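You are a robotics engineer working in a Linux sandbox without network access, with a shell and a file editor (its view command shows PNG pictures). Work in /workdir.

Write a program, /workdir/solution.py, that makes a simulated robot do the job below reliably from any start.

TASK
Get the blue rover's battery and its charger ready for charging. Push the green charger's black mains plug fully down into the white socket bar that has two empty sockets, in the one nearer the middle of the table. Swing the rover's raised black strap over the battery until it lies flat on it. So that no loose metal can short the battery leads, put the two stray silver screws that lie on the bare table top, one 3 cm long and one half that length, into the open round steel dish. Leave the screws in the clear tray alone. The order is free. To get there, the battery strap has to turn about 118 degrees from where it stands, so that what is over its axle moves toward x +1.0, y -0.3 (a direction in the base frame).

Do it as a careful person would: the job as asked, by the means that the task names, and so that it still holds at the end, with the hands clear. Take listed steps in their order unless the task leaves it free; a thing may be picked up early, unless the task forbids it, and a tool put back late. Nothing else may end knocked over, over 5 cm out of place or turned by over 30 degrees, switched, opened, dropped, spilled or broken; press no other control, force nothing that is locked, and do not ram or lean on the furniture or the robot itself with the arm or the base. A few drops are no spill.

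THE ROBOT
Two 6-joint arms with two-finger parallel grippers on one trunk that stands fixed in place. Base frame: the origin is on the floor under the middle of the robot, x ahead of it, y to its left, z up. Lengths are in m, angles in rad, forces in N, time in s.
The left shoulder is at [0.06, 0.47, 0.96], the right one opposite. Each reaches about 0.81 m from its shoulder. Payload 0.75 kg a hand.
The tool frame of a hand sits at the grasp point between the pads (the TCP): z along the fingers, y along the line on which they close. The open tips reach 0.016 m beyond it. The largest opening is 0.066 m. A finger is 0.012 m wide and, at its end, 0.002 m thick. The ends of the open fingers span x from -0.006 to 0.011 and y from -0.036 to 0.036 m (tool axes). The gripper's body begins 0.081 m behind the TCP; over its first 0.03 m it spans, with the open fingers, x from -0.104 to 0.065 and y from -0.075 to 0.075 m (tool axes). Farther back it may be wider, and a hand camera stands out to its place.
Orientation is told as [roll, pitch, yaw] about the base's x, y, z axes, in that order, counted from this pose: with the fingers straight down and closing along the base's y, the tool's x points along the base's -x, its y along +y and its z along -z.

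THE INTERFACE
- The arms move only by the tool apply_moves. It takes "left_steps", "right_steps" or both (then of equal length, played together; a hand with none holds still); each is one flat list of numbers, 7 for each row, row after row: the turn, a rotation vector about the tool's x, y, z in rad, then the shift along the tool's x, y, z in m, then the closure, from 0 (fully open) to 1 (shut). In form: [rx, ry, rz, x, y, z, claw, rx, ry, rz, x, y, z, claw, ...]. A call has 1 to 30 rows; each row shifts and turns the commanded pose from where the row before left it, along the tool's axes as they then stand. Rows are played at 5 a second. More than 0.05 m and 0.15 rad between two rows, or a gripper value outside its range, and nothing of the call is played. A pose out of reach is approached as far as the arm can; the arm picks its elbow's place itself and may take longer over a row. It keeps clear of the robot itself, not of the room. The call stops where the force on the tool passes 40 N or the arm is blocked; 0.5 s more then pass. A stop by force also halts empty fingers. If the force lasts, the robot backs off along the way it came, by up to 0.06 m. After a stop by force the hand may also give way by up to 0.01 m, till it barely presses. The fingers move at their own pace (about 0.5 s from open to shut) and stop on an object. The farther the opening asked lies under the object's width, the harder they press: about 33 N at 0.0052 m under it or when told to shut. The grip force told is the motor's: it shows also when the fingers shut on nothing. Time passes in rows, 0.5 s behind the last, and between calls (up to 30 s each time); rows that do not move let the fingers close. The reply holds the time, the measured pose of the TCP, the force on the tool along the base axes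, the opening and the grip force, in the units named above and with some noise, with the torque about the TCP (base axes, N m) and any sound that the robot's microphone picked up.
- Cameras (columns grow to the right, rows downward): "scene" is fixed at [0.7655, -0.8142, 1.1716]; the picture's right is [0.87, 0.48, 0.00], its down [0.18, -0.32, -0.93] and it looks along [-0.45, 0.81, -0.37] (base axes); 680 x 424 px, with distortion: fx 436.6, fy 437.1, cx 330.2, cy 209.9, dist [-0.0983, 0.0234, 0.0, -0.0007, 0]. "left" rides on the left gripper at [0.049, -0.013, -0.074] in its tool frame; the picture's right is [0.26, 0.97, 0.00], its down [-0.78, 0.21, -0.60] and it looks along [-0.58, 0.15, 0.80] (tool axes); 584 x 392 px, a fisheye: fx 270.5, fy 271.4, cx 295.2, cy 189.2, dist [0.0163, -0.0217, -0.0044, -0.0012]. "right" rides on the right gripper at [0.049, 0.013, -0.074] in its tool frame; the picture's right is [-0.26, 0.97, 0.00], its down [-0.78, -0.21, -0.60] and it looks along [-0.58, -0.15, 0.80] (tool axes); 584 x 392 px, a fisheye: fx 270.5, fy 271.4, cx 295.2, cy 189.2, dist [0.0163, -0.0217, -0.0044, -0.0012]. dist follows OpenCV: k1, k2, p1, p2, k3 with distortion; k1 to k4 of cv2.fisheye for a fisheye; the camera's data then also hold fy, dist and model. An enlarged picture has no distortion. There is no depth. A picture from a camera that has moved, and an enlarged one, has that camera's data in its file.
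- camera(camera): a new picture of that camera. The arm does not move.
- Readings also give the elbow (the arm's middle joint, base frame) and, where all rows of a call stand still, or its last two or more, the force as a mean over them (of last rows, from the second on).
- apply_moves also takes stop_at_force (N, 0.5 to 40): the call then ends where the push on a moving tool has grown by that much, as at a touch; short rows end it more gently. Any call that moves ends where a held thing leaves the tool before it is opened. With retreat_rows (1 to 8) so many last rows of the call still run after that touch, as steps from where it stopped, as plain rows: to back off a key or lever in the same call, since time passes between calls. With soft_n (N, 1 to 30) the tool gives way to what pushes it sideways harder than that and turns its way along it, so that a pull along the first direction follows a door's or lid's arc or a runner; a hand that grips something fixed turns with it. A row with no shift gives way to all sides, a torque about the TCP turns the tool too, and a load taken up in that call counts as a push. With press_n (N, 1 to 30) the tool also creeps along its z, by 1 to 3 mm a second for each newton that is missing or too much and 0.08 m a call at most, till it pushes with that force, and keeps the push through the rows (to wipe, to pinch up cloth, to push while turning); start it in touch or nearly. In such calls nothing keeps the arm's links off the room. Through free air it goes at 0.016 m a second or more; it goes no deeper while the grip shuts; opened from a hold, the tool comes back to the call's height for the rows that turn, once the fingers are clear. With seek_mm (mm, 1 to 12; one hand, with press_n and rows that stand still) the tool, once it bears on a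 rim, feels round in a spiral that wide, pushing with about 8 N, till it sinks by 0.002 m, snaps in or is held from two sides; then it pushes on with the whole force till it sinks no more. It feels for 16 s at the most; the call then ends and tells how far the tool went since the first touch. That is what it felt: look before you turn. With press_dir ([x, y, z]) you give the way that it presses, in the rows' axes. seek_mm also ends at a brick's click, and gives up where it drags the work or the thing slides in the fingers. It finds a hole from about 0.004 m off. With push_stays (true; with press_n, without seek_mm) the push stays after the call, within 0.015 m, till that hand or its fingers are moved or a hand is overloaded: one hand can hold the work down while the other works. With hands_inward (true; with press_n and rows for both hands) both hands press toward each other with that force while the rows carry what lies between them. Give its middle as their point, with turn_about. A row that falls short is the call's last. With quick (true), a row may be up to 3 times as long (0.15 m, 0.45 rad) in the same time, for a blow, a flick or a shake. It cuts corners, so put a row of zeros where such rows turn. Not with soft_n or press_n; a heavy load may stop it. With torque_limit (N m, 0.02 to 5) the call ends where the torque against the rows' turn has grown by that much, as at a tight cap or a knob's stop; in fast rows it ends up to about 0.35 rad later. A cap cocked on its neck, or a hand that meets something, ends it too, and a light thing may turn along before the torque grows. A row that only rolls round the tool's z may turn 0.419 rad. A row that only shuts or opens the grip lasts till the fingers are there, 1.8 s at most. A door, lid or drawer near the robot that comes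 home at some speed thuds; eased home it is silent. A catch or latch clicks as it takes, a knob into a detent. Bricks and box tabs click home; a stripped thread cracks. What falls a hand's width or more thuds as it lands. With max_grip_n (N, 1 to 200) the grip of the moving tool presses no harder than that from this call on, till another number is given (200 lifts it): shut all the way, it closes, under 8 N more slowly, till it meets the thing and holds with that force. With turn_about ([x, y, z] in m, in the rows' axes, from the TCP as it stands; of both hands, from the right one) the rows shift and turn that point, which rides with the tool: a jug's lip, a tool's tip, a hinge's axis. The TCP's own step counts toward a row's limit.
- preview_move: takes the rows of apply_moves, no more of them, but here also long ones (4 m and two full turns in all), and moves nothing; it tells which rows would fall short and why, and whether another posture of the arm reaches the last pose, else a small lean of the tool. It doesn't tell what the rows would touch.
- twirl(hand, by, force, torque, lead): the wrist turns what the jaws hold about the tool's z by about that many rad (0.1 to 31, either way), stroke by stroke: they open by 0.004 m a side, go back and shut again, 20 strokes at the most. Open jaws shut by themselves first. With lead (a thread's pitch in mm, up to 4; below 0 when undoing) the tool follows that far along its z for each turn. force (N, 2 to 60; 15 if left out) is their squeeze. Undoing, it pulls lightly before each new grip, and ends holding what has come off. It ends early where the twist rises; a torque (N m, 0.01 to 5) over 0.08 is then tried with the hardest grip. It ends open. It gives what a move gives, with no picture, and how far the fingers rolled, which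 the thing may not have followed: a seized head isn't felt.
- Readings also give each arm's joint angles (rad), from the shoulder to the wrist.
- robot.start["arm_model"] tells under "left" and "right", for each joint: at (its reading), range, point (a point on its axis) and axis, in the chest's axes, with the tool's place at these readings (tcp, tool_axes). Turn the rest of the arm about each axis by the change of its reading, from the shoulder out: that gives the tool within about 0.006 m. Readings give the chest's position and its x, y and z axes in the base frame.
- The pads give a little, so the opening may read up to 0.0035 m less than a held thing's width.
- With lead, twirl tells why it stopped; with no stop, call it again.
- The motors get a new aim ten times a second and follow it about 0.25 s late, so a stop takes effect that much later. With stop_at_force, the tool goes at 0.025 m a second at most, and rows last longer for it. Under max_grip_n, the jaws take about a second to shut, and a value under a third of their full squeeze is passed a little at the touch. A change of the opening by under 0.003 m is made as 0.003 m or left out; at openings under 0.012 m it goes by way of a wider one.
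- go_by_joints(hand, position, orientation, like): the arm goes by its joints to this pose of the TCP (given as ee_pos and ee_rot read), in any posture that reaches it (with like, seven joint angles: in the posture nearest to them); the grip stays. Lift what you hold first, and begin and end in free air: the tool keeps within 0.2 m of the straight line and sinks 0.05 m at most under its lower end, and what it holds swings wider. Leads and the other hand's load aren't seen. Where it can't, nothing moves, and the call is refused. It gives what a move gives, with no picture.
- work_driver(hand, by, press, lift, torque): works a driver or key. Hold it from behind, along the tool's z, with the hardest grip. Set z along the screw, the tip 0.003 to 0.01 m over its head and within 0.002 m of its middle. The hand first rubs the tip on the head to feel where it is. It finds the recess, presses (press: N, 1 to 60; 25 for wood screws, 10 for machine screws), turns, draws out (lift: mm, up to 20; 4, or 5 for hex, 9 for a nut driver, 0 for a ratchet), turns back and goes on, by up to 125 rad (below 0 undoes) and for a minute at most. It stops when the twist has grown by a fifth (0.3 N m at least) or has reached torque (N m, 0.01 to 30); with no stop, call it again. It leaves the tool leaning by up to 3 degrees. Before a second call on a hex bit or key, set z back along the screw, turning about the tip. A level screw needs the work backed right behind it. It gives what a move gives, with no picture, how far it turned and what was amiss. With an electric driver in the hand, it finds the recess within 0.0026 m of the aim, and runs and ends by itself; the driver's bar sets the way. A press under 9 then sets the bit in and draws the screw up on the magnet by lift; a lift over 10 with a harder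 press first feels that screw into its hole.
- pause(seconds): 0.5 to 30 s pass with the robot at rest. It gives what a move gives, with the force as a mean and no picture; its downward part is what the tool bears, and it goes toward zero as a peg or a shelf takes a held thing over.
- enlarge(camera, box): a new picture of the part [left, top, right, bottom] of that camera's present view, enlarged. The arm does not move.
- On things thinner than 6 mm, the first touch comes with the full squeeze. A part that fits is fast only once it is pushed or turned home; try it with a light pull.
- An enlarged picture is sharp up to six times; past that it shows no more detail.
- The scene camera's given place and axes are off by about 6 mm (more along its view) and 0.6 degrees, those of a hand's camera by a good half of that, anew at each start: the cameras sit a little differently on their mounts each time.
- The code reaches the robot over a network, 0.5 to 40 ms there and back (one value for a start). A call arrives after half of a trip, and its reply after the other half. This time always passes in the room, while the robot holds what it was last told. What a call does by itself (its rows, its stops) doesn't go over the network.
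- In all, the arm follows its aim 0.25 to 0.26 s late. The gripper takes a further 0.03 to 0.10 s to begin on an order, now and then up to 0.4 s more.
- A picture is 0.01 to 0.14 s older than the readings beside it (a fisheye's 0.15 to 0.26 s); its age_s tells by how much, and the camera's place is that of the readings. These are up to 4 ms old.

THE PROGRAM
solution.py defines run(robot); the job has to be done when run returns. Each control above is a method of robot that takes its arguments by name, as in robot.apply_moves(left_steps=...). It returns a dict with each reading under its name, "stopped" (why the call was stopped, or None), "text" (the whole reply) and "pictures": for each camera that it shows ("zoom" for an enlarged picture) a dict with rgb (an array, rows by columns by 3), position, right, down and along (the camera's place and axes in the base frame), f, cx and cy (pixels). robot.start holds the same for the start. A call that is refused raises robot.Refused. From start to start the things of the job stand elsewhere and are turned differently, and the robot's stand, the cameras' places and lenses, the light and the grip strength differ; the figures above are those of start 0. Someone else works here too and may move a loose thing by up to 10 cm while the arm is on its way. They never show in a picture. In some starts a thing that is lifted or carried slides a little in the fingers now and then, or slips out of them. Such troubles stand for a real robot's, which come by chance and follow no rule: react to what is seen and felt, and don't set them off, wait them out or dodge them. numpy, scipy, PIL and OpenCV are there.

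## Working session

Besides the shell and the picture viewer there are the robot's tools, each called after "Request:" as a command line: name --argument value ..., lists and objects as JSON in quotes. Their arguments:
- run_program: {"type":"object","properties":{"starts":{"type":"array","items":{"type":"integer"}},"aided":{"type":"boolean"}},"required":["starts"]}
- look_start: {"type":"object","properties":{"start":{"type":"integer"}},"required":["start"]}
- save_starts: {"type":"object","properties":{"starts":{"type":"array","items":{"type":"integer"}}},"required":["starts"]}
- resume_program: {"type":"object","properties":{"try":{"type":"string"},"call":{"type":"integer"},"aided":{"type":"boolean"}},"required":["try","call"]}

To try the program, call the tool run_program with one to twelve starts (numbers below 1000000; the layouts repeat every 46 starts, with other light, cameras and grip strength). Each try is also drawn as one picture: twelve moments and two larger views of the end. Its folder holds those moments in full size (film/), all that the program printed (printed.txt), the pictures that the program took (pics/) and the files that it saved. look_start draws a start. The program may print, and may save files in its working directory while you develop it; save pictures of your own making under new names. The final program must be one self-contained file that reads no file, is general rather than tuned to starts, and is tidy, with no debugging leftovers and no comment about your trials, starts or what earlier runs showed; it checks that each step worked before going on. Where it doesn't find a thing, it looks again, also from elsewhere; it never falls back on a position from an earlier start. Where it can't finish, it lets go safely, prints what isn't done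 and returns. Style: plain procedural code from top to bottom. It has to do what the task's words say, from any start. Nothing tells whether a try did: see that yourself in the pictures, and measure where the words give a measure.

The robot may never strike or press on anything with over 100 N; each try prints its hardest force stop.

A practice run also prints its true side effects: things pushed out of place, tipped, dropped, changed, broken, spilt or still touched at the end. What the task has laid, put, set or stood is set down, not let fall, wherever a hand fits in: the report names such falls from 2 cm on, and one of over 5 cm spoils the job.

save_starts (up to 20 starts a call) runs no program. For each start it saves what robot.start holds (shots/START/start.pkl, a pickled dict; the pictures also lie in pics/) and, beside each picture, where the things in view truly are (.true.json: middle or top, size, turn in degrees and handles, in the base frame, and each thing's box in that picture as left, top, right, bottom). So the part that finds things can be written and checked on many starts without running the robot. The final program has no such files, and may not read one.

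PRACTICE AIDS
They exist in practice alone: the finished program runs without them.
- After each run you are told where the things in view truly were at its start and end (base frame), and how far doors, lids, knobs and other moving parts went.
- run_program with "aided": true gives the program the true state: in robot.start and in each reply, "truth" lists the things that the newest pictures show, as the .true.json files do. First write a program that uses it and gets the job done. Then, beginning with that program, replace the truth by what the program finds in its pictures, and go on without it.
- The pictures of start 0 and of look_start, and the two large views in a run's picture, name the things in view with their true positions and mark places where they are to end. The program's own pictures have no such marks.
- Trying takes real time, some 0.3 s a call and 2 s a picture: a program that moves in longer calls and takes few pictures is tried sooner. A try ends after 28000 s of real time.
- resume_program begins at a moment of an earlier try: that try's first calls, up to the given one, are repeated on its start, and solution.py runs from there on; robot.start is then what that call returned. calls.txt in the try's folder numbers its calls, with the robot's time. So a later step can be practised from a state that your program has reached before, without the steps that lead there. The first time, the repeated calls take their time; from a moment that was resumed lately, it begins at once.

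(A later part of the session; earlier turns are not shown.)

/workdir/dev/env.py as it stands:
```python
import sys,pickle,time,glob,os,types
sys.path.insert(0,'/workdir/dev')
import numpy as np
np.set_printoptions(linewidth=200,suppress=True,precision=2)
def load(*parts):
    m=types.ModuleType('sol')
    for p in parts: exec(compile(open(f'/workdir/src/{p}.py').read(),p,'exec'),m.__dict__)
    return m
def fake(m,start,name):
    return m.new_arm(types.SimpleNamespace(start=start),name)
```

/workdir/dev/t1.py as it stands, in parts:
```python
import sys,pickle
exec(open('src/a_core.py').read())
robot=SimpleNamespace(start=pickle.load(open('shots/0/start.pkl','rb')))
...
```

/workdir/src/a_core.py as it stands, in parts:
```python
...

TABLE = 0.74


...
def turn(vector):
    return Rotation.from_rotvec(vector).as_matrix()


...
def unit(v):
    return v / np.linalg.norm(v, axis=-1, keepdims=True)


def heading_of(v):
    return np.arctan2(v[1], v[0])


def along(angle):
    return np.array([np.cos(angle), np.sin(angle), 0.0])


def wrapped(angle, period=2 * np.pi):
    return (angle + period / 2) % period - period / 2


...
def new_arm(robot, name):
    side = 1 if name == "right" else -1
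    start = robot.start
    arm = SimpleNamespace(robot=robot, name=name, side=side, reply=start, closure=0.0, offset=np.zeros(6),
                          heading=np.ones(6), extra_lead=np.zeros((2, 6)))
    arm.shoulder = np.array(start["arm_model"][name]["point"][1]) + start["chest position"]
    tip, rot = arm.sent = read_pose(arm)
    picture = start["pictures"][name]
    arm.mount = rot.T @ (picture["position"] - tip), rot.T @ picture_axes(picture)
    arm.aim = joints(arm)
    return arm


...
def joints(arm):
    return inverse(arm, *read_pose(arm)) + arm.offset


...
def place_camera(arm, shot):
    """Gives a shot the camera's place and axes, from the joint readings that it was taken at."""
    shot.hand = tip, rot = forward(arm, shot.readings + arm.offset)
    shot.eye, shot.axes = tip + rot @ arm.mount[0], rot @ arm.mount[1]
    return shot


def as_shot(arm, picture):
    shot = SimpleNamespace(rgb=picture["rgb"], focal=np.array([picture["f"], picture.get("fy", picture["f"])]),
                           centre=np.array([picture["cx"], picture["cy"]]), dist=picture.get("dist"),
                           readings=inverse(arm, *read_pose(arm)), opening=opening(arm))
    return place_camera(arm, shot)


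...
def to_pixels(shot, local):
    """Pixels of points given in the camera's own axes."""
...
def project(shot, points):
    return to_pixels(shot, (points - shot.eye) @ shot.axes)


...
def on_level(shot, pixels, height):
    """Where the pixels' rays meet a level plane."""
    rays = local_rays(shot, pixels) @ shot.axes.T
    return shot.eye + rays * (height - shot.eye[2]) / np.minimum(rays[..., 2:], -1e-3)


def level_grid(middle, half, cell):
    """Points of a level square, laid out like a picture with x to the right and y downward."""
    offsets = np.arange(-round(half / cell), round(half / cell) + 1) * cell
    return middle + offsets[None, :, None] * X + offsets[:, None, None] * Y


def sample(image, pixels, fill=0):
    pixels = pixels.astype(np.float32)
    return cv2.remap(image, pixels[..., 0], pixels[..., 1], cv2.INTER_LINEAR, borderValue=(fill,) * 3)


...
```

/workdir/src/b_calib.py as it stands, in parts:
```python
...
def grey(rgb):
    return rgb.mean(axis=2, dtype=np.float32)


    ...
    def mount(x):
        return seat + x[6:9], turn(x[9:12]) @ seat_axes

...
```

View /workdir/dev/a.png

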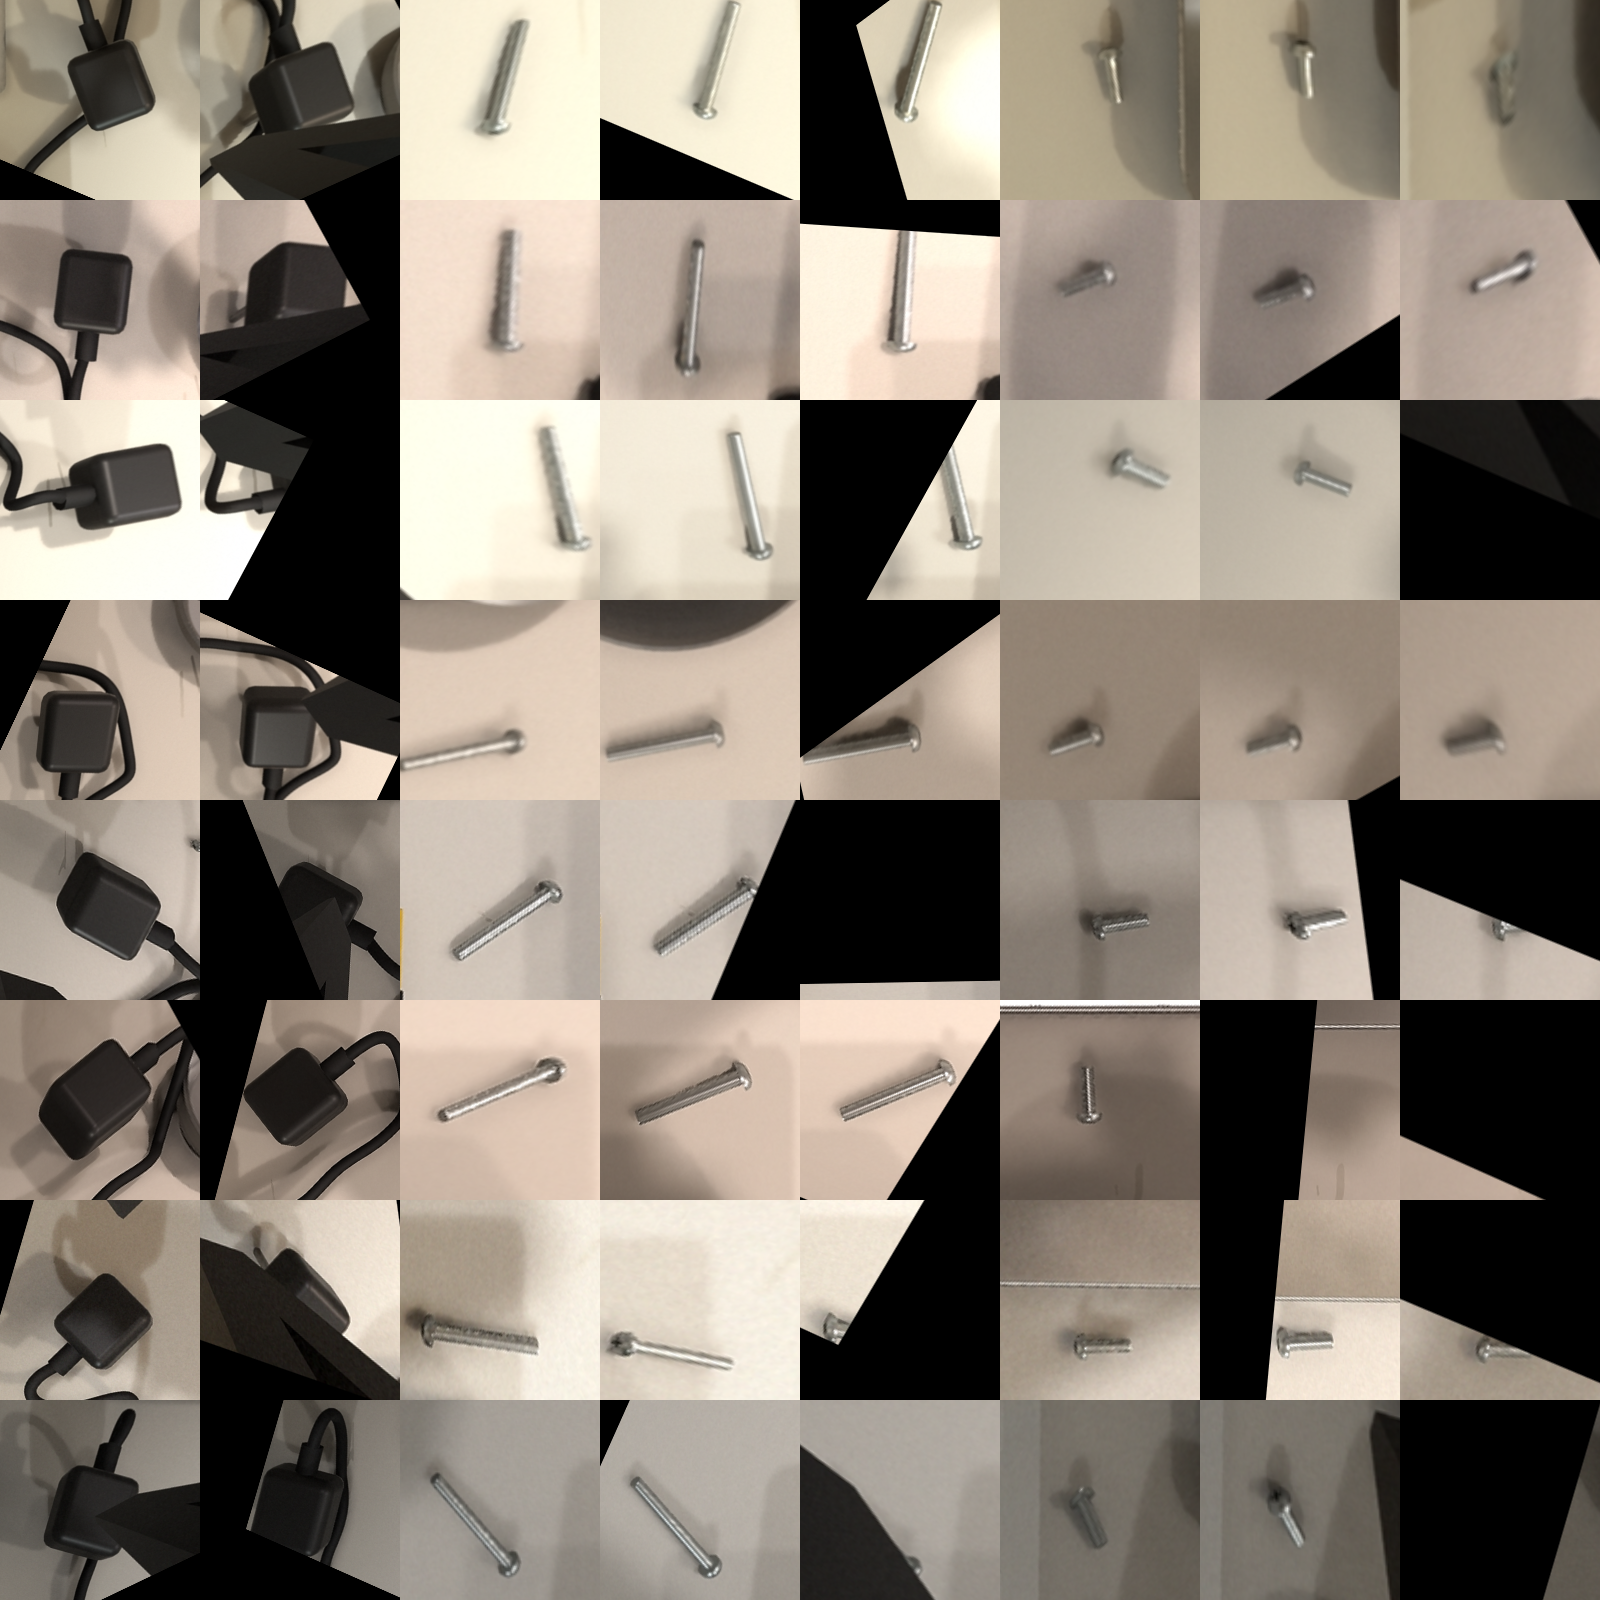

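```bash
cd /workdir && python3 - <<'EOF'
s=open('src/a_core.py').read()
s=s.replace("TABLE = 0.74\n","""# The things: heights over the floor and sizes.
TABLE, SOCKET_FACE, DISH_RIM, BATTERY_TOP = 0.74, 0.7797, 0.763, 0.853
PIN_SPACING, PIN_LENGTH = 0.019, 0.019
PLUG_HALF, PLUG_ROUNDING = np.array([0.018, 0.02, 0.012]), 0.004
DISH_RADIUS = 0.0445
SCREWS = {"long screw": 0.03, "short screw": 0.014}
LABEL_SIZE = np.array([0.072, 0.041])
""")
s=s.replace('''    shot.eye, shot.axes = tip + rot @ arm.mount[0], rot @ arm.mount[1]
''','''    shot.eye, shot.axes = tip + rot @ arm.mount[0], rot @ arm.mount[1]
''')
open('src/a_core.py','w').write(s)
EOF
cat > src/c_find.py <<'EOF'


# ---------------------------------------------------------------- finding things

def shown(arm, shot, points):
    """Which of these points (rows by columns) the picture shows, clear of the open fingers."""
    local = (points - shot.eye) @ shot.axes
    inside = sample(np.ones(shot.rgb.shape[:2], np.uint8), to_pixels(shot, local), cv2.INTER_NEAREST)
    return (inside & sample(arm.in_view, to_pixels(arm.lens, local), cv2.INTER_NEAREST)) > 0


def from_above(arm, shot, grid):
    """A picture laid onto a level grid, and where that shows the grid from steeply enough."""
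    return sample(shot.rgb, project(shot, grid)), shown(arm, shot, grid) & (unit(grid - shot.eye)[..., 2] < -0.5)


def merged_from_above(arm, shots, grid):
    """The median of several pictures on a level grid: sharp for what lies at the grid's height."""
    views = [from_above(arm, shot, grid) for shot in shots]
    count = np.sum([seen for _, seen in views], axis=0)
    ordered = np.sort([np.where(seen[..., None], rgb, 255) for rgb, seen in views], axis=0)
    return np.take_along_axis(ordered, (count // 2)[None, ..., None], axis=0)[0] * (count > 0)[..., None].astype(np.uint8)


def disc(radius, cell):
    size = 2 * int(round(radius / cell)) + 1
    return cv2.getStructuringElement(cv2.MORPH_ELLIPSE, (size, size))


def blobs(mask):
    """For each connected part of a mask, its rows and columns."""
    labels = ndimage.label(mask)[0]
    return [where for label, where in ndimage.value_indices(labels).items() if label]


def peaks(score, radius, least):
    """Rows and columns of the local maxima, best first."""
    found = np.argwhere((score >= ndimage.maximum_filter(score, 2 * radius + 1)) & (score > least))
    return [tuple(place) for place in found[np.argsort(-score[tuple(found.T)])]]


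def find_battery(arm, shots, middle):
    """The middle of the battery's white label, and the direction from its green half to that."""
    cell = 0.001
    grid = level_grid(np.array([*middle[:2], BATTERY_TOP]), 0.25, cell)
    rgb = merged_from_above(arm, shots, grid).astype(np.float32) + 1
    white = (rgb.min(axis=2) > 0.7 * rgb.max(axis=2)) & (grey(rgb) > 0.55 * np.percentile(grey(rgb), 98))
    green = (rgb[..., 1] > 1.2 * rgb[..., 0]) & (rgb[..., 1] > 1.05 * rgb[..., 2])
    white = cv2.morphologyEx(ndimage.binary_fill_holes(white).astype(np.uint8), cv2.MORPH_OPEN, disc(0.004, cell))
    for where in blobs(white):
        corners = cv2.boxPoints(cv2.minAreaRect(np.float32(grid[where][:, :2] * 1000))) / 1000
        short, long = sorted(np.diff(corners[:3], axis=0), key=np.linalg.norm)
        if np.abs(np.linalg.norm([long, short], axis=1) - LABEL_SIZE).max() < 0.008:
            centre = np.array([*corners.mean(axis=0), BATTERY_TOP])
            for lengthwise in (along(heading_of(long)), -along(heading_of(long))):
                if green[np.linalg.norm(grid - centre + lengthwise * LABEL_SIZE[0], axis=-1) < 0.017].mean() > 0.6:
                    return centre, lengthwise
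    return None


def find_sockets(rgb, grid):
    """Pairs of dark holes in a plain bright face: each pair's middle and direction."""
    cell = grid[0, 1, 0] - grid[0, 0, 0]
    image = cv2.GaussianBlur(grey(rgb), (0, 0), 0.0005 / cell) + 1
    face = cv2.morphologyEx(image, cv2.MORPH_CLOSE, disc(0.005, cell))
    darkness = (1 - image / face) * (face > 0.35 * np.percentile(face, 90))
    holes = []
    for place in peaks(cv2.GaussianBlur(darkness, (0, 0), 0.0012 / cell), int(0.004 / cell), 0.15)[:300]:
        window = tuple(slice(max(k - int(0.008 / cell), 0), k + int(0.008 / cell) + 1) for k in place)
        distance = np.linalg.norm(grid[window] - grid[place], axis=-1)
        if darkness[window][(0.0055 < distance) & (distance < 0.008)].max() < 0.3 * darkness[place]:
            weight = np.maximum(darkness[window] - 0.4 * darkness[place], 0) * (distance < 0.005)
            holes.append(np.tensordot(weight, grid[window], 2) / weight.sum())
    return [((a + b) / 2, unit(b - a)) for k, a in enumerate(holes) for b in holes[:k]
            if abs(np.linalg.norm(b - a) - PIN_SPACING) < 0.0022]


def find_dish(arm, shots, middle, half):
    """The centre of the dish's rim: a circle of its size whose edge shows all the way round."""
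    cell = 0.001
    grid = level_grid(np.array([*middle[:2], DISH_RIM]), half + DISH_RADIUS + 0.01, cell)
    offsets = level_grid(np.zeros(3), DISH_RADIUS + 0.004, cell)
    ring = np.exp(-((np.linalg.norm(offsets, axis=-1) - DISH_RADIUS) / 0.001) ** 2)
    votes = looks = 0
    for shot in shots:
        rgb, seen = from_above(arm, shot, grid)
        image = cv2.GaussianBlur(np.log(grey(rgb) + 20), (0, 0), 0.7)
        slope = np.gradient(image, axis=1) + 1j * np.gradient(image, axis=0)
        edge = slope ** 2 / (np.abs(slope) ** 2 + 0.02 ** 2) * seen
        angle = 2 * np.arctan2(offsets[..., 1], offsets[..., 0])
        votes += cv2.filter2D(edge.real, -1, ring * np.cos(angle)) + cv2.filter2D(edge.imag, -1, ring * np.sin(angle))
        looks += cv2.filter2D(seen.astype(np.float32), -1, ring)
    score = votes / np.maximum(looks, 0.8 * ring.sum()) * (np.abs(grid - middle)[..., :2].max(axis=-1) < half)
    best = np.unravel_index(score.argmax(), score.shape)
    return grid[best], score


def find_screws(arm, shot, middle, half, cell, turns=24):
    """Colourless bars of a screw's size that lie alone on something plain and bright, best first."""
    grid = level_grid(np.array([*middle[:2], TABLE + 0.002]), half, cell)
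    rgb, seen = from_above(arm, shot, grid)
    ground = cv2.medianBlur(rgb, 2 * int(0.007 / cell) + 1) + np.float32(8)
    ratio = (cv2.GaussianBlur(rgb, (0, 0), 0.0002 / cell) + np.float32(8)) / ground
    bright = seen & (grey(ground) > 0.35 * np.percentile(grey(ground), 90))
    mark = cv2.dilate(np.clip(np.abs(np.log(grey(ratio))) / 0.2, 0, 1), disc(0.0005, cell)) * bright
    colour = np.clip((ratio.max(axis=2) / ratio.min(axis=2) - 1.3) / 0.2, 0, 1)
    clutter = np.where(bright, mark, 1).astype(np.float32)
    offsets = level_grid(np.zeros(3), 0.024, cell)
    found = []
    for name, length in SCREWS.items():
        scores = []
        for angle in np.arange(turns) * np.pi / turns:
            past_end = np.abs(offsets @ along(angle)) - length / 2
            aside = np.abs(offsets @ along(angle + np.pi / 2))
            bar = np.clip(0.5 - np.maximum(past_end, aside - 0.0016) / cell, 0, 1)
            ends = (0.001 < past_end) & (past_end < 0.005) & (aside < 0.002)
            gap = np.hypot(np.maximum(past_end + 0.002, 0), aside)
            border = (0.0035 < gap) & (gap < 0.007)
            scores.append(cv2.filter2D(mark - 2 * colour, -1, bar / bar.sum())
                          - cv2.filter2D(clutter, -1, border / border.sum() + 0.5 * ends / ends.sum()))
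        score = np.max(scores, axis=0)
        for place in peaks(score, int(0.008 / cell), 0.2):
            found.append(SimpleNamespace(name=name, centre=grid[place], score=score[place], eye=shot.eye,
                                         yaw=np.argmax([s[place] for s in scores]) * np.pi / turns))
    return sorted(found, key=lambda screw: -screw.score)
EOF
python3 - <<'EOF'
s=open('/workdir/src/a_core.py').read()
s=s.replace('''def sample(image, pixels, fill=0):
    pixels = pixels.astype(np.float32)
    return cv2.remap(image, pixels[..., 0], pixels[..., 1], cv2.INTER_LINEAR, borderValue=(fill,) * 3)''','''def sample(image, pixels, method=cv2.INTER_LINEAR):
    pixels = pixels.astype(np.float32)
    return cv2.remap(image, pixels[..., 0], pixels[..., 1], method)''')
s=s.replace('''    arm.aim = joints(arm)
    return arm''','''    arm.aim, arm.lens = joints(arm), as_shot(arm, picture)
    return arm''')
open('/workdir/src/a_core.py','w').write(s)
EOF
cat >> dev/env.py <<'EOF'
def gauge(m,T,sock):
    """maps true points into the arm's frame, by a yaw about the shoulder"""
    sh=T['right'].shoulder;t=np.array(T['truth']['socket']['centre'])
    R=m.turn(m.UP*(m.heading_of(sock-sh)-m.heading_of(t-sh)))
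    return lambda p:sh+R@(np.array(p)-sh)
EOF
cat > dev/t5.py <<'EOF'
from env import *
import cv2
m=load('a_core','b_calib','c_find')
for d in sorted(glob.glob('/workdir/runs/007_*')):
    T=pickle.load(open(d+'/cal.pkl','rb'));a=T['right'];l=T['left'];a.lens=T['R'][0];l.lens=T['L'][0];tr=T['truth']
    print('=====',d)
    t=time.time();b=m.find_battery(l,T['L'][:-1],np.array([0.52,0.27]))
    if b:
        off=np.array(tr['battery strap']['pivot'])-b[0];print('battery yaw %.1f hinge along %.1f across %.1f'%(np.degrees(m.heading_of(b[1])),off@b[1]*1000,off@np.cross(b[1],m.UP)*1000),time.time()-t)
    else: print('NO BATTERY')
    g=m.level_grid(np.array([0.45,-0.3,m.SOCKET_FACE]),0.3,0.0008);t=time.time()
    S=m.find_sockets(m.merged_from_above(a,T['R'],g),g);print('sockets',[(s[0]*1000).round(1) for s in S],tr['socket']['centre'],time.time()-t)
    if not S: continue
    G=gauge(m,T,max(S,key=lambda s:s[0][1])[0])
    t=time.time();c,sc=m.find_dish(a,T['R'],np.array([0.58,-0.22,0.76]),0.25);p=m.peaks(sc,25,0.05)
    print('dish',(c-G(tr['steel parts dish']['centre']))[:2]*1000,[round(sc[k],2) for k in p[:4]],time.time()-t)
    t=time.time();F=[]
    for k,s in enumerate(T['Z']):
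        mid=m.on_level(s,np.array([292.,292]),0.742)
        for f in m.find_screws(a,s,mid,0.16,0.0005): f.k=k;F.append(f)
    for f in sorted(F,key=lambda f:-f.score)[:16]:
        e={n:np.linalg.norm((f.centre-G(tr[n]['centre']))[:2]) for n in m.SCREWS};n=min(e,key=e.get)
        print('  %.2f'%f.score,f.k,f.name,f.centre[:2]*1000,'TRUE %s %.1f mm %.0f deg'%(n,e[n]*1000,np.degrees(m.wrapped(f.yaw-np.radians(tr[n]['yaw']),np.pi))) if e[n]<0.02 else '')
    print(time.time()-t)
EOF
cd dev && python3 -W ignore t5.py
```

```text
===== /workdir/runs/007_start0
battery yaw 76.0 hinge along -46.2 across -21.9 1.082489252090454
sockets [array([ 406.6, -420.3,  779.7])] [0.402, -0.31, 0.768] 2.7145965099334717
dish [-39.89 162.4 ] [np.float64(0.5), np.float64(0.36), np.float64(0.29), np.float64(0.27)] 2.687283992767334
  0.77 6 long screw [ 584.06 -162.98] 
  0.77 8 short screw [690.31  -1.95] 
  0.76 7 long screw [ 581.25 -157.87] 
  0.67 6 short screw [ 581.56 -153.48] 
  0.66 9 short screw [702.43 -26.02] 
  0.64 1 short screw [ 372.47 -260.07] 
  0.64 1 short screw [ 372.47 -285.07] 
  0.63 7 short screw [ 583.75 -166.37] 
  0.62 0 long screw [489.33 -20.34] 
  0.62 9 long screw [665.93 -36.52] 
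  0.60 9 short screw [708.93 -60.02] 
  0.60 4 long screw [ 784.3  -397.04] 
  0.59 9 long screw [663.43  -0.52] 
  0.59 10 short screw [491.88 -30.42] 
  0.58 8 short screw [689.81 -23.95] 
  0.58 0 short screw [488.83 -47.84] 
31.054560661315918
===== /workdir/runs/007_start1
NO BATTERY
sockets [array([ 396.5, -417.9,  779.7]), array([ 397.5, -312.7,  779.7])] [0.402, -0.31, 0.768] 2.5371010303497314
dish [-1.32 -3.22] [np.float64(0.72), np.float64(0.35), np.float64(0.34), np.float64(0.31)] 2.4621634483337402
  0.75 6 short screw [ 547.45 -322.68] TRUE short screw 6.9 mm -2 deg
  0.73 7 long screw [609.29 -80.33] TRUE long screw 1.6 mm 2 deg
  0.69 3 short screw [ 547.33 -320.37] TRUE short screw 5.6 mm -2 deg
  0.68 8 short screw [682.61  13.62] 
  0.61 1 short screw [ 362.44 -258.82] 
  0.61 9 short screw [704.67 -17.63] 
  0.61 9 short screw [713.17 -52.63] 
  0.60 1 long screw [ 556.44 -324.32] TRUE short screw 7.9 mm 5 deg
  0.60 4 long screw [ 787.94 -387.06] 
  0.59 7 short screw [609.79 -89.83] TRUE long screw 11.1 mm 16 deg
  0.59 1 short screw [ 362.94 -283.82] 
  0.59 7 short screw [608.29 -70.83] TRUE long screw 8.0 mm -29 deg
  0.58 9 short screw [607.67 -70.63] TRUE long screw 8.3 mm -29 deg
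  0.56 8 short screw [606.61 -89.88] TRUE long screw 11.5 mm 24 deg
  0.56 1 short screw [ 548.44 -323.32] TRUE short screw 6.8 mm -32 deg
  0.55 8 long screw [605.61 -81.38] TRUE long screw 4.7 mm 9 deg
29.68361496925354
===== /workdir/runs/007_start13
NO BATTERY
sockets [array([ 355.8, -367.6,  779.7])] [0.352, -0.26, 0.768] 2.6343271732330322
dish [-38.72 155.56] [np.float64(0.62), np.float64(0.36), np.float64(0.33), np.float64(0.31)] 2.737412452697754
  0.83 8 long screw [822.32 -35.7 ] 
  0.80 7 short screw [626.98  54.77] 
  0.75 9 short screw [661.18  40.15] 
  0.73 8 short screw [824.32 -29.7 ] 
  0.68 9 long screw [621.68  27.65] 
  0.67 10 long screw [612.21  35.78] 
  0.67 7 long screw [586.48 -41.73] 
  0.66 2 short screw [ 416.42 -386.92] 
  0.66 5 long screw [ 749.9  -343.17] 
  0.65 1 long screw [ 427.16 -393.53] 
  0.65 6 short screw [ 485.33 -245.22] 
  0.64 1 short screw [ 421.16 -390.53] 
  0.64 10 short screw [649.71  48.28] 
  0.63 2 long screw [ 423.42 -388.92] 
  0.62 8 short screw [814.32 -51.2 ] 
  0.62 7 long screw [629.98  25.27] 
32.60503816604614
===== /workdir/runs/007_start28
battery yaw 76.0 hinge along -54.9 across -21.1 0.770850419998169
sockets [array([ 348. , -406.7,  779.7]), array([ 346.3, -302.3,  779.7])] [0.352, -0.31, 0.768] 2.3980557918548584
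dish [-1.69 -3.79] [np.float64(0.74), np.float64(0.33), np.float64(0.27), np.float64(0.25)] 2.3655452728271484
  0.79 8 long screw [788.08 -74.25] 
  0.78 6 long screw [ 572.74 -137.33] TRUE long screw 5.1 mm 5 deg
  0.72 8 short screw [790.58 -67.75] 
  0.71 3 short screw [ 514.42 -279.79] TRUE short screw 4.5 mm -4 deg
  0.68 9 short screw [627.86  -1.55] 
  0.67 6 short screw [ 515.74 -279.83] TRUE short screw 4.1 mm 11 deg
  0.66 2 short screw [ 514.29 -280.34] TRUE short screw 5.1 mm -4 deg
  0.64 2 long screw [ 412.79 -427.84] 
  0.64 2 short screw [ 404.79 -425.84] 
  0.63 5 long screw [ 732.55 -366.33] 
  0.62 7 long screw [ 572.26 -135.  ] TRUE long screw 2.8 mm 5 deg
  0.62 10 long screw [585.02  -8.17] 
  0.61 3 short screw [ 645.92 -415.79] 
  0.61 6 short screw [ 564.24 -136.33] TRUE long screw 9.3 mm -17 deg
  0.61 1 short screw [ 515.33 -278.3 ] TRUE short screw 2.8 mm 19 deg
  0.61 8 short screw [782.08 -87.75] 
30.06224513053894
===== /workdir/runs/007_start3
NO BATTERY
sockets [array([ 357.7, -356.7,  779.7]), array([ 358.8, -461.2,  779.7])] [0.352, -0.36, 0.768] 2.510342836380005
dish [2.71 4.24] [np.float64(0.65), np.float64(0.36), np.float64(0.26), np.float64(0.26)] 2.5534675121307373
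  0.76 8 long screw [ 799.55 -133.07] 
  0.72 8 short screw [ 802.05 -126.57] 
  0.70 7 short screw [647.24 -66.42] 
  0.66 7 long screw [539.74 -76.42] TRUE long screw 3.1 mm -2 deg
  0.65 2 long screw [ 423.94 -482.71] 
  0.65 2 short screw [ 416.44 -480.21] 
  0.64 1 short screw [ 357.48 -387.89] 
  0.62 7 short screw [655.74 -99.42] 
  0.61 7 short screw [532.24 -71.92] TRUE long screw 9.8 mm -24 deg
  0.60 0 short screw [533.05 -73.64] TRUE long screw 8.0 mm -24 deg
  0.59 2 short screw [ 545.94 -376.71] TRUE short screw 4.0 mm 54 deg
  0.57 8 short screw [ 754.55 -154.57] 
  0.57 10 long screw [595.66 -36.76] 
  0.55 7 short screw [548.74 -82.42] TRUE long screw 10.5 mm 36 deg
  0.55 9 long screw [600.98 -41.21] 
  0.55 10 short screw [457.66 -29.26] 
33.37377738952637
===== /workdir/runs/007_start4
NO BATTERY
sockets [array([ 348.8, -361.5,  779.7]), array([ 348.5, -466.7,  779.7])] [0.352, -0.36, 0.768] 2.62606143951416
dish [-2.13 -2.58] [np.float64(0.78), np.float64(0.33), np.float64(0.28), np.float64(0.27)] 2.705000400543213
  0.76 8 long screw [ 800.98 -140.62] 
  0.75 7 short screw [648.15 -75.59] 
  0.69 8 short screw [ 802.98 -134.62] 
  0.67 6 long screw [ 612.84 -147.13] TRUE long screw 3.6 mm -7 deg
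  0.66 2 long screw [ 414.62 -487.75] 
  0.65 7 short screw [ 657.15 -108.09] 
  0.65 2 short screw [ 406.62 -485.75] 
  0.64 8 long screw [ 612.98 -144.62] TRUE long screw 2.3 mm 0 deg
  0.62 4 short screw [ 644.43 -491.4 ] 
  0.62 10 long screw [594.38 -42.08] 
  0.61 6 long screw [ 473.84 -270.63] 
  0.59 7 long screw [ 613.65 -146.59] TRUE long screw 2.7 mm -7 deg
  0.59 7 short screw [ 624.15 -151.59] TRUE long screw 11.4 mm 30 deg
  0.58 9 short screw [551.74  42.04] 
  0.57 7 short screw [ 604.65 -142.09] TRUE long screw 10.9 mm 15 deg
  0.57 8 short screw [ 753.98 -163.12] 
30.545161485671997
===== /workdir/runs/007_start5
battery yaw 73.9 hinge along -38.8 across -34.5 0.7392404079437256
sockets [array([ 355.1, -406.2,  779.7]), array([ 303.4, -372.7,  779.7]), array([ 353.8, -302.3,  779.7])] [0.352, -0.31, 0.768] 2.362487316131592
dish [ 2.29 -0.1 ] [np.float64(0.58), np.float64(0.28), np.float64(0.25), np.float64(0.25)] 2.449138879776001
  0.71 8 long screw [793.29 -77.81] 
  0.69 8 short screw [795.79 -71.31] 
  0.64 9 short screw [633.42  -3.22] 
  0.63 7 long screw [622.18 -63.25] TRUE long screw 3.1 mm 5 deg
  0.63 2 short screw [ 413.08 -426.3 ] 
  0.61 2 long screw [ 420.08 -428.8 ] 
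  0.60 7 short screw [630.68 -60.75] TRUE long screw 9.3 mm -10 deg
  0.59 9 long screw [593.42  21.28] 
  0.58 7 short screw [639.18  -3.75] 
  0.57 7 short screw [610.68 -65.25] TRUE long screw 12.4 mm -18 deg
  0.57 8 long screw [624.79 -66.31] TRUE long screw 1.7 mm -10 deg
  0.57 7 short screw [ 677.18 -115.75] 
  0.56 9 long screw [597.92 -14.72] 
  0.55 10 long screw [587.6   25.18] 
  0.54 8 short screw [ 677.29 -120.31] 
  0.54 8 short screw [787.79 -90.31] 
31.4981050491333
===== /workdir/runs/007_start8
NO BATTERY
sockets [array([ 349.8, -310.4,  779.7]), array([ 349. , -206. ,  779.7])] [0.352, -0.21, 0.768] 2.2842118740081787
dish [-1.04 -1.47] [np.float64(0.76), np.float64(0.31), np.float64(0.26), np.float64(0.25)] 2.345506429672241
  0.68 1 long screw [ 417.79 -330.78] 
  0.64 10 short screw [626.59 109.36] 
  0.62 9 short screw [633.64 106.67] 
  0.62 2 short screw [ 407.97 -330.79] 
  0.62 1 short screw [ 412.29 -328.28] 
  0.61 9 long screw [552.64  15.67] TRUE long screw 0.4 mm 5 deg
  0.61 1 short screw [ 404.29 -134.28] 
  0.61 2 long screw [ 414.97 -332.79] 
  0.59 10 long screw [590.59  97.86] 
  0.58 2 short screw [ 484.47 -355.29] 
  0.58 10 long screw [552.59  14.36] TRUE long screw 1.0 mm -3 deg
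  0.56 9 long screw [756.14 -15.83] 
  0.56 9 short screw [675.64 -22.83] 
  0.56 9 long screw [593.14 131.67] 
  0.55 8 short screw [746.6    3.26] 
  0.55 2 long screw [ 415.97 -285.29] TRUE short screw 7.1 mm 12 deg
31.9635226726532
```

```bash
cd /workdir && cat > dev/t6.py <<'EOF'
from env import *
import cv2
m=load('a_core','b_calib','c_find')
rows=[]
for d in ['/workdir/runs/007_start13','/workdir/runs/007_start8','/workdir/runs/007_start3']:
    T=pickle.load(open(d+'/cal.pkl','rb'));a=T['right'];l=T['left'];a.lens=T['R'][0];l.lens=T['L'][0];tr=T['truth']
    F=[]
    for k,s in enumerate(T['Z']):
        mid=m.on_level(s,np.array([292.,292]),0.742)
        for f in m.find_screws(a,s,mid,0.16,0.0005,8): f.k=k;F.append(f)
    K=[]
    for f in sorted(F,key=lambda f:-f.score):
        if all(np.linalg.norm(f.centre-g.centre)>0.02 for g in K): K.append(f)
    ims=[]
    for f in K[:20]:
        s=T['Z'][f.k];im=m.sample(s.rgb,m.project(s,m.level_grid(f.centre,0.03,0.0004)))
        cv2.putText(im,'%.2f %s'%(f.score,f.name[0]),(2,12),0,0.45,(0,255,0));ims.append(im)
    rows+=[np.hstack(ims[:10]),np.hstack(ims[10:])]
cv2.imwrite('/workdir/dev/a.png',np.vstack(rows)[...,::-1])
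EOF
cd dev && python3 -W ignore t6.py
```

```text
(no output)
```

View /workdir/dev/a.png

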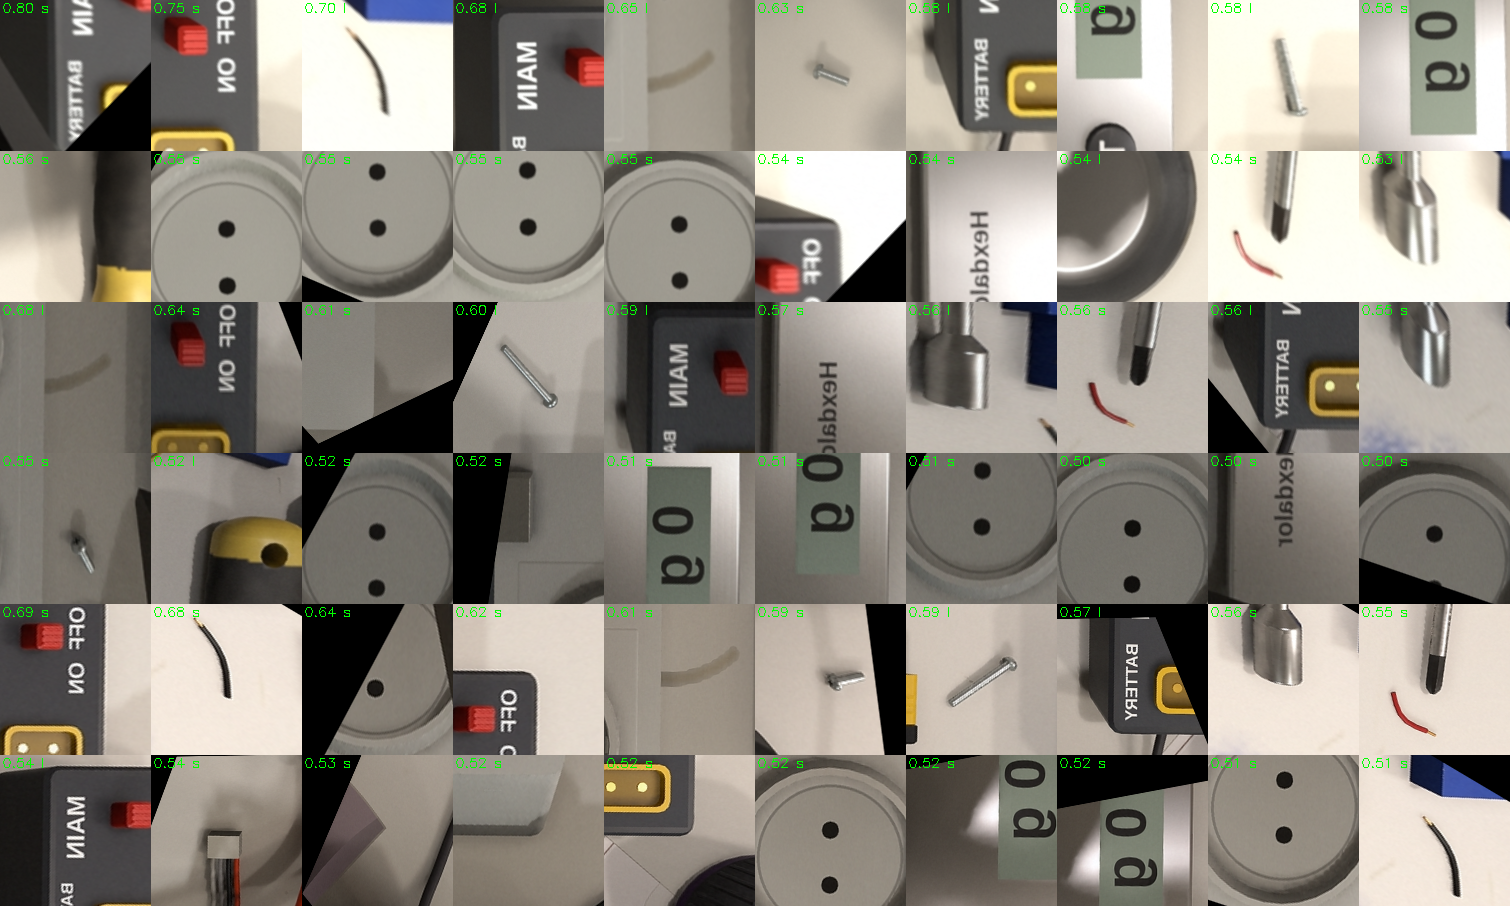

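```bash
cd /workdir && cat > dev/t7.py <<'EOF'
from env import *
import cv2
from scipy import ndimage
m=load('a_core','b_calib','c_find')
ims=[]
for d in sorted(glob.glob('/workdir/runs/007_*')):
    T=pickle.load(open(d+'/cal.pkl','rb'));a=T['right'];l=T['left'];a.lens=T['R'][0];l.lens=T['L'][0];tr=T['truth']
    cell=0.001;grid=m.level_grid(np.array([0.52,0.29,0.853]),0.2,cell)
    rgb0=m.merged_from_above(l,T['L'][:-1],grid);rgb=rgb0.astype(np.float32)+1
    white = (rgb.min(axis=2) > 0.7 * rgb.max(axis=2)) & (m.grey(rgb) > 0.55 * np.percentile(m.grey(rgb), 98))
    green = (rgb[..., 1] > 1.2 * rgb[..., 0]) & (rgb[..., 1] > 1.05 * rgb[..., 2])
    o=rgb0.copy();o[white]=(255,0,255);o[green]=(0,255,0);ims.append(o)
    white = cv2.morphologyEx(ndimage.binary_fill_holes(white).astype(np.uint8), cv2.MORPH_OPEN, m.disc(0.004, cell))
    print([np.round(cv2.minAreaRect(np.float32(grid[w][:,:2]*1000))[1],1) for w in m.blobs(white)])
cv2.imwrite('/workdir/dev/a.png',np.vstack([np.hstack(ims[:4]),np.hstack(ims[4:])])[...,::-1])
EOF
cd dev && python3 -W ignore t7.py
```

```text
[array([400., 374.]), array([23.5, 30.8]), array([22., 18.]), array([ 7., 11.]), array([15., 25.]), array([ 7., 10.]), array([61., 72.]), array([225., 110.]), array([77.4, 42. ])]
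[array([400., 352.]), array([ 50.6, 119.1]), array([70., 76.]), array([204.,  99.]), array([8., 9.]), array([81.2, 43.2]), array([9.5, 9.5]), array([7.6, 8.2]), array([9., 8.]), array([29.4,  8.6]), array([10.8,  8.9])]
[array([77., 33.]), array([256., 358.]), array([38., 12.]), array([205.,  84.]), array([81.1, 43. ]), array([8.5, 9.5]), array([ 9., 10.]), array([19.1, 10.6]), array([10.4,  8.5]), array([75.3, 16.1]), array([ 59., 227.])]
[array([100.8,  21.7]), array([20., 32.]), array([ 8., 15.]), array([26., 31.]), array([67., 76.]), array([246., 142.]), array([30.1, 65.8]), array([20., 14.]), array([230., 109.]), array([79.8, 41.7]), array([ 8., 11.]), array([12.6, 13.9]), array([275.,  86.])]
[array([73.2, 26. ]), array([24., 26.]), array([14., 29.]), array([ 5., 12.]), array([201.,  92.]), array([32.6, 19.9]), array([85. , 42.6]), array([282., 400.]), array([9., 8.])]
[array([59.6, 19.9]), array([30., 36.]), array([18., 45.]), array([11., 26.]), array([203.,  81.]), array([19., 11.]), array([7.6, 8.2]), array([80.3, 42.2]), array([10.8, 13.6]), array([239., 374.]), array([7.6, 8.2])]
[array([86.6, 28.5]), array([11., 35.]), array([47., 69.]), array([138., 208.]), array([ 8.9, 12. ]), array([10.1, 17.1]), array([ 9.2, 13.6]), array([281., 391.]), array([79.5, 42. ]), array([7.6, 8.2]), array([20.9, 16.7]), array([ 9., 10.]), array([8., 9.]), array([36. , 11.4]), array([7.6, 8.2]), array([18.8, 11.6])]
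[array([384., 300.]), array([13. , 12.6]), array([18.4, 14.1]), array([41.6, 15.8]), array([7.6, 8.2]), array([22., 15.]), array([13.6, 16.4]), array([9.5, 9.5]), array([165.,  87.]), array([81.8, 41.6]), array([7.6, 8.2]), array([36. , 15.2]), array([ 7.9, 11.4]), array([18.3, 11.4]), array([99.9, 50.7]), array([9., 8.]), array([11.1,  9.2]), array([11., 33.]), array([ 7., 10.]), array([ 6., 11.]), array([4., 8.])]
```

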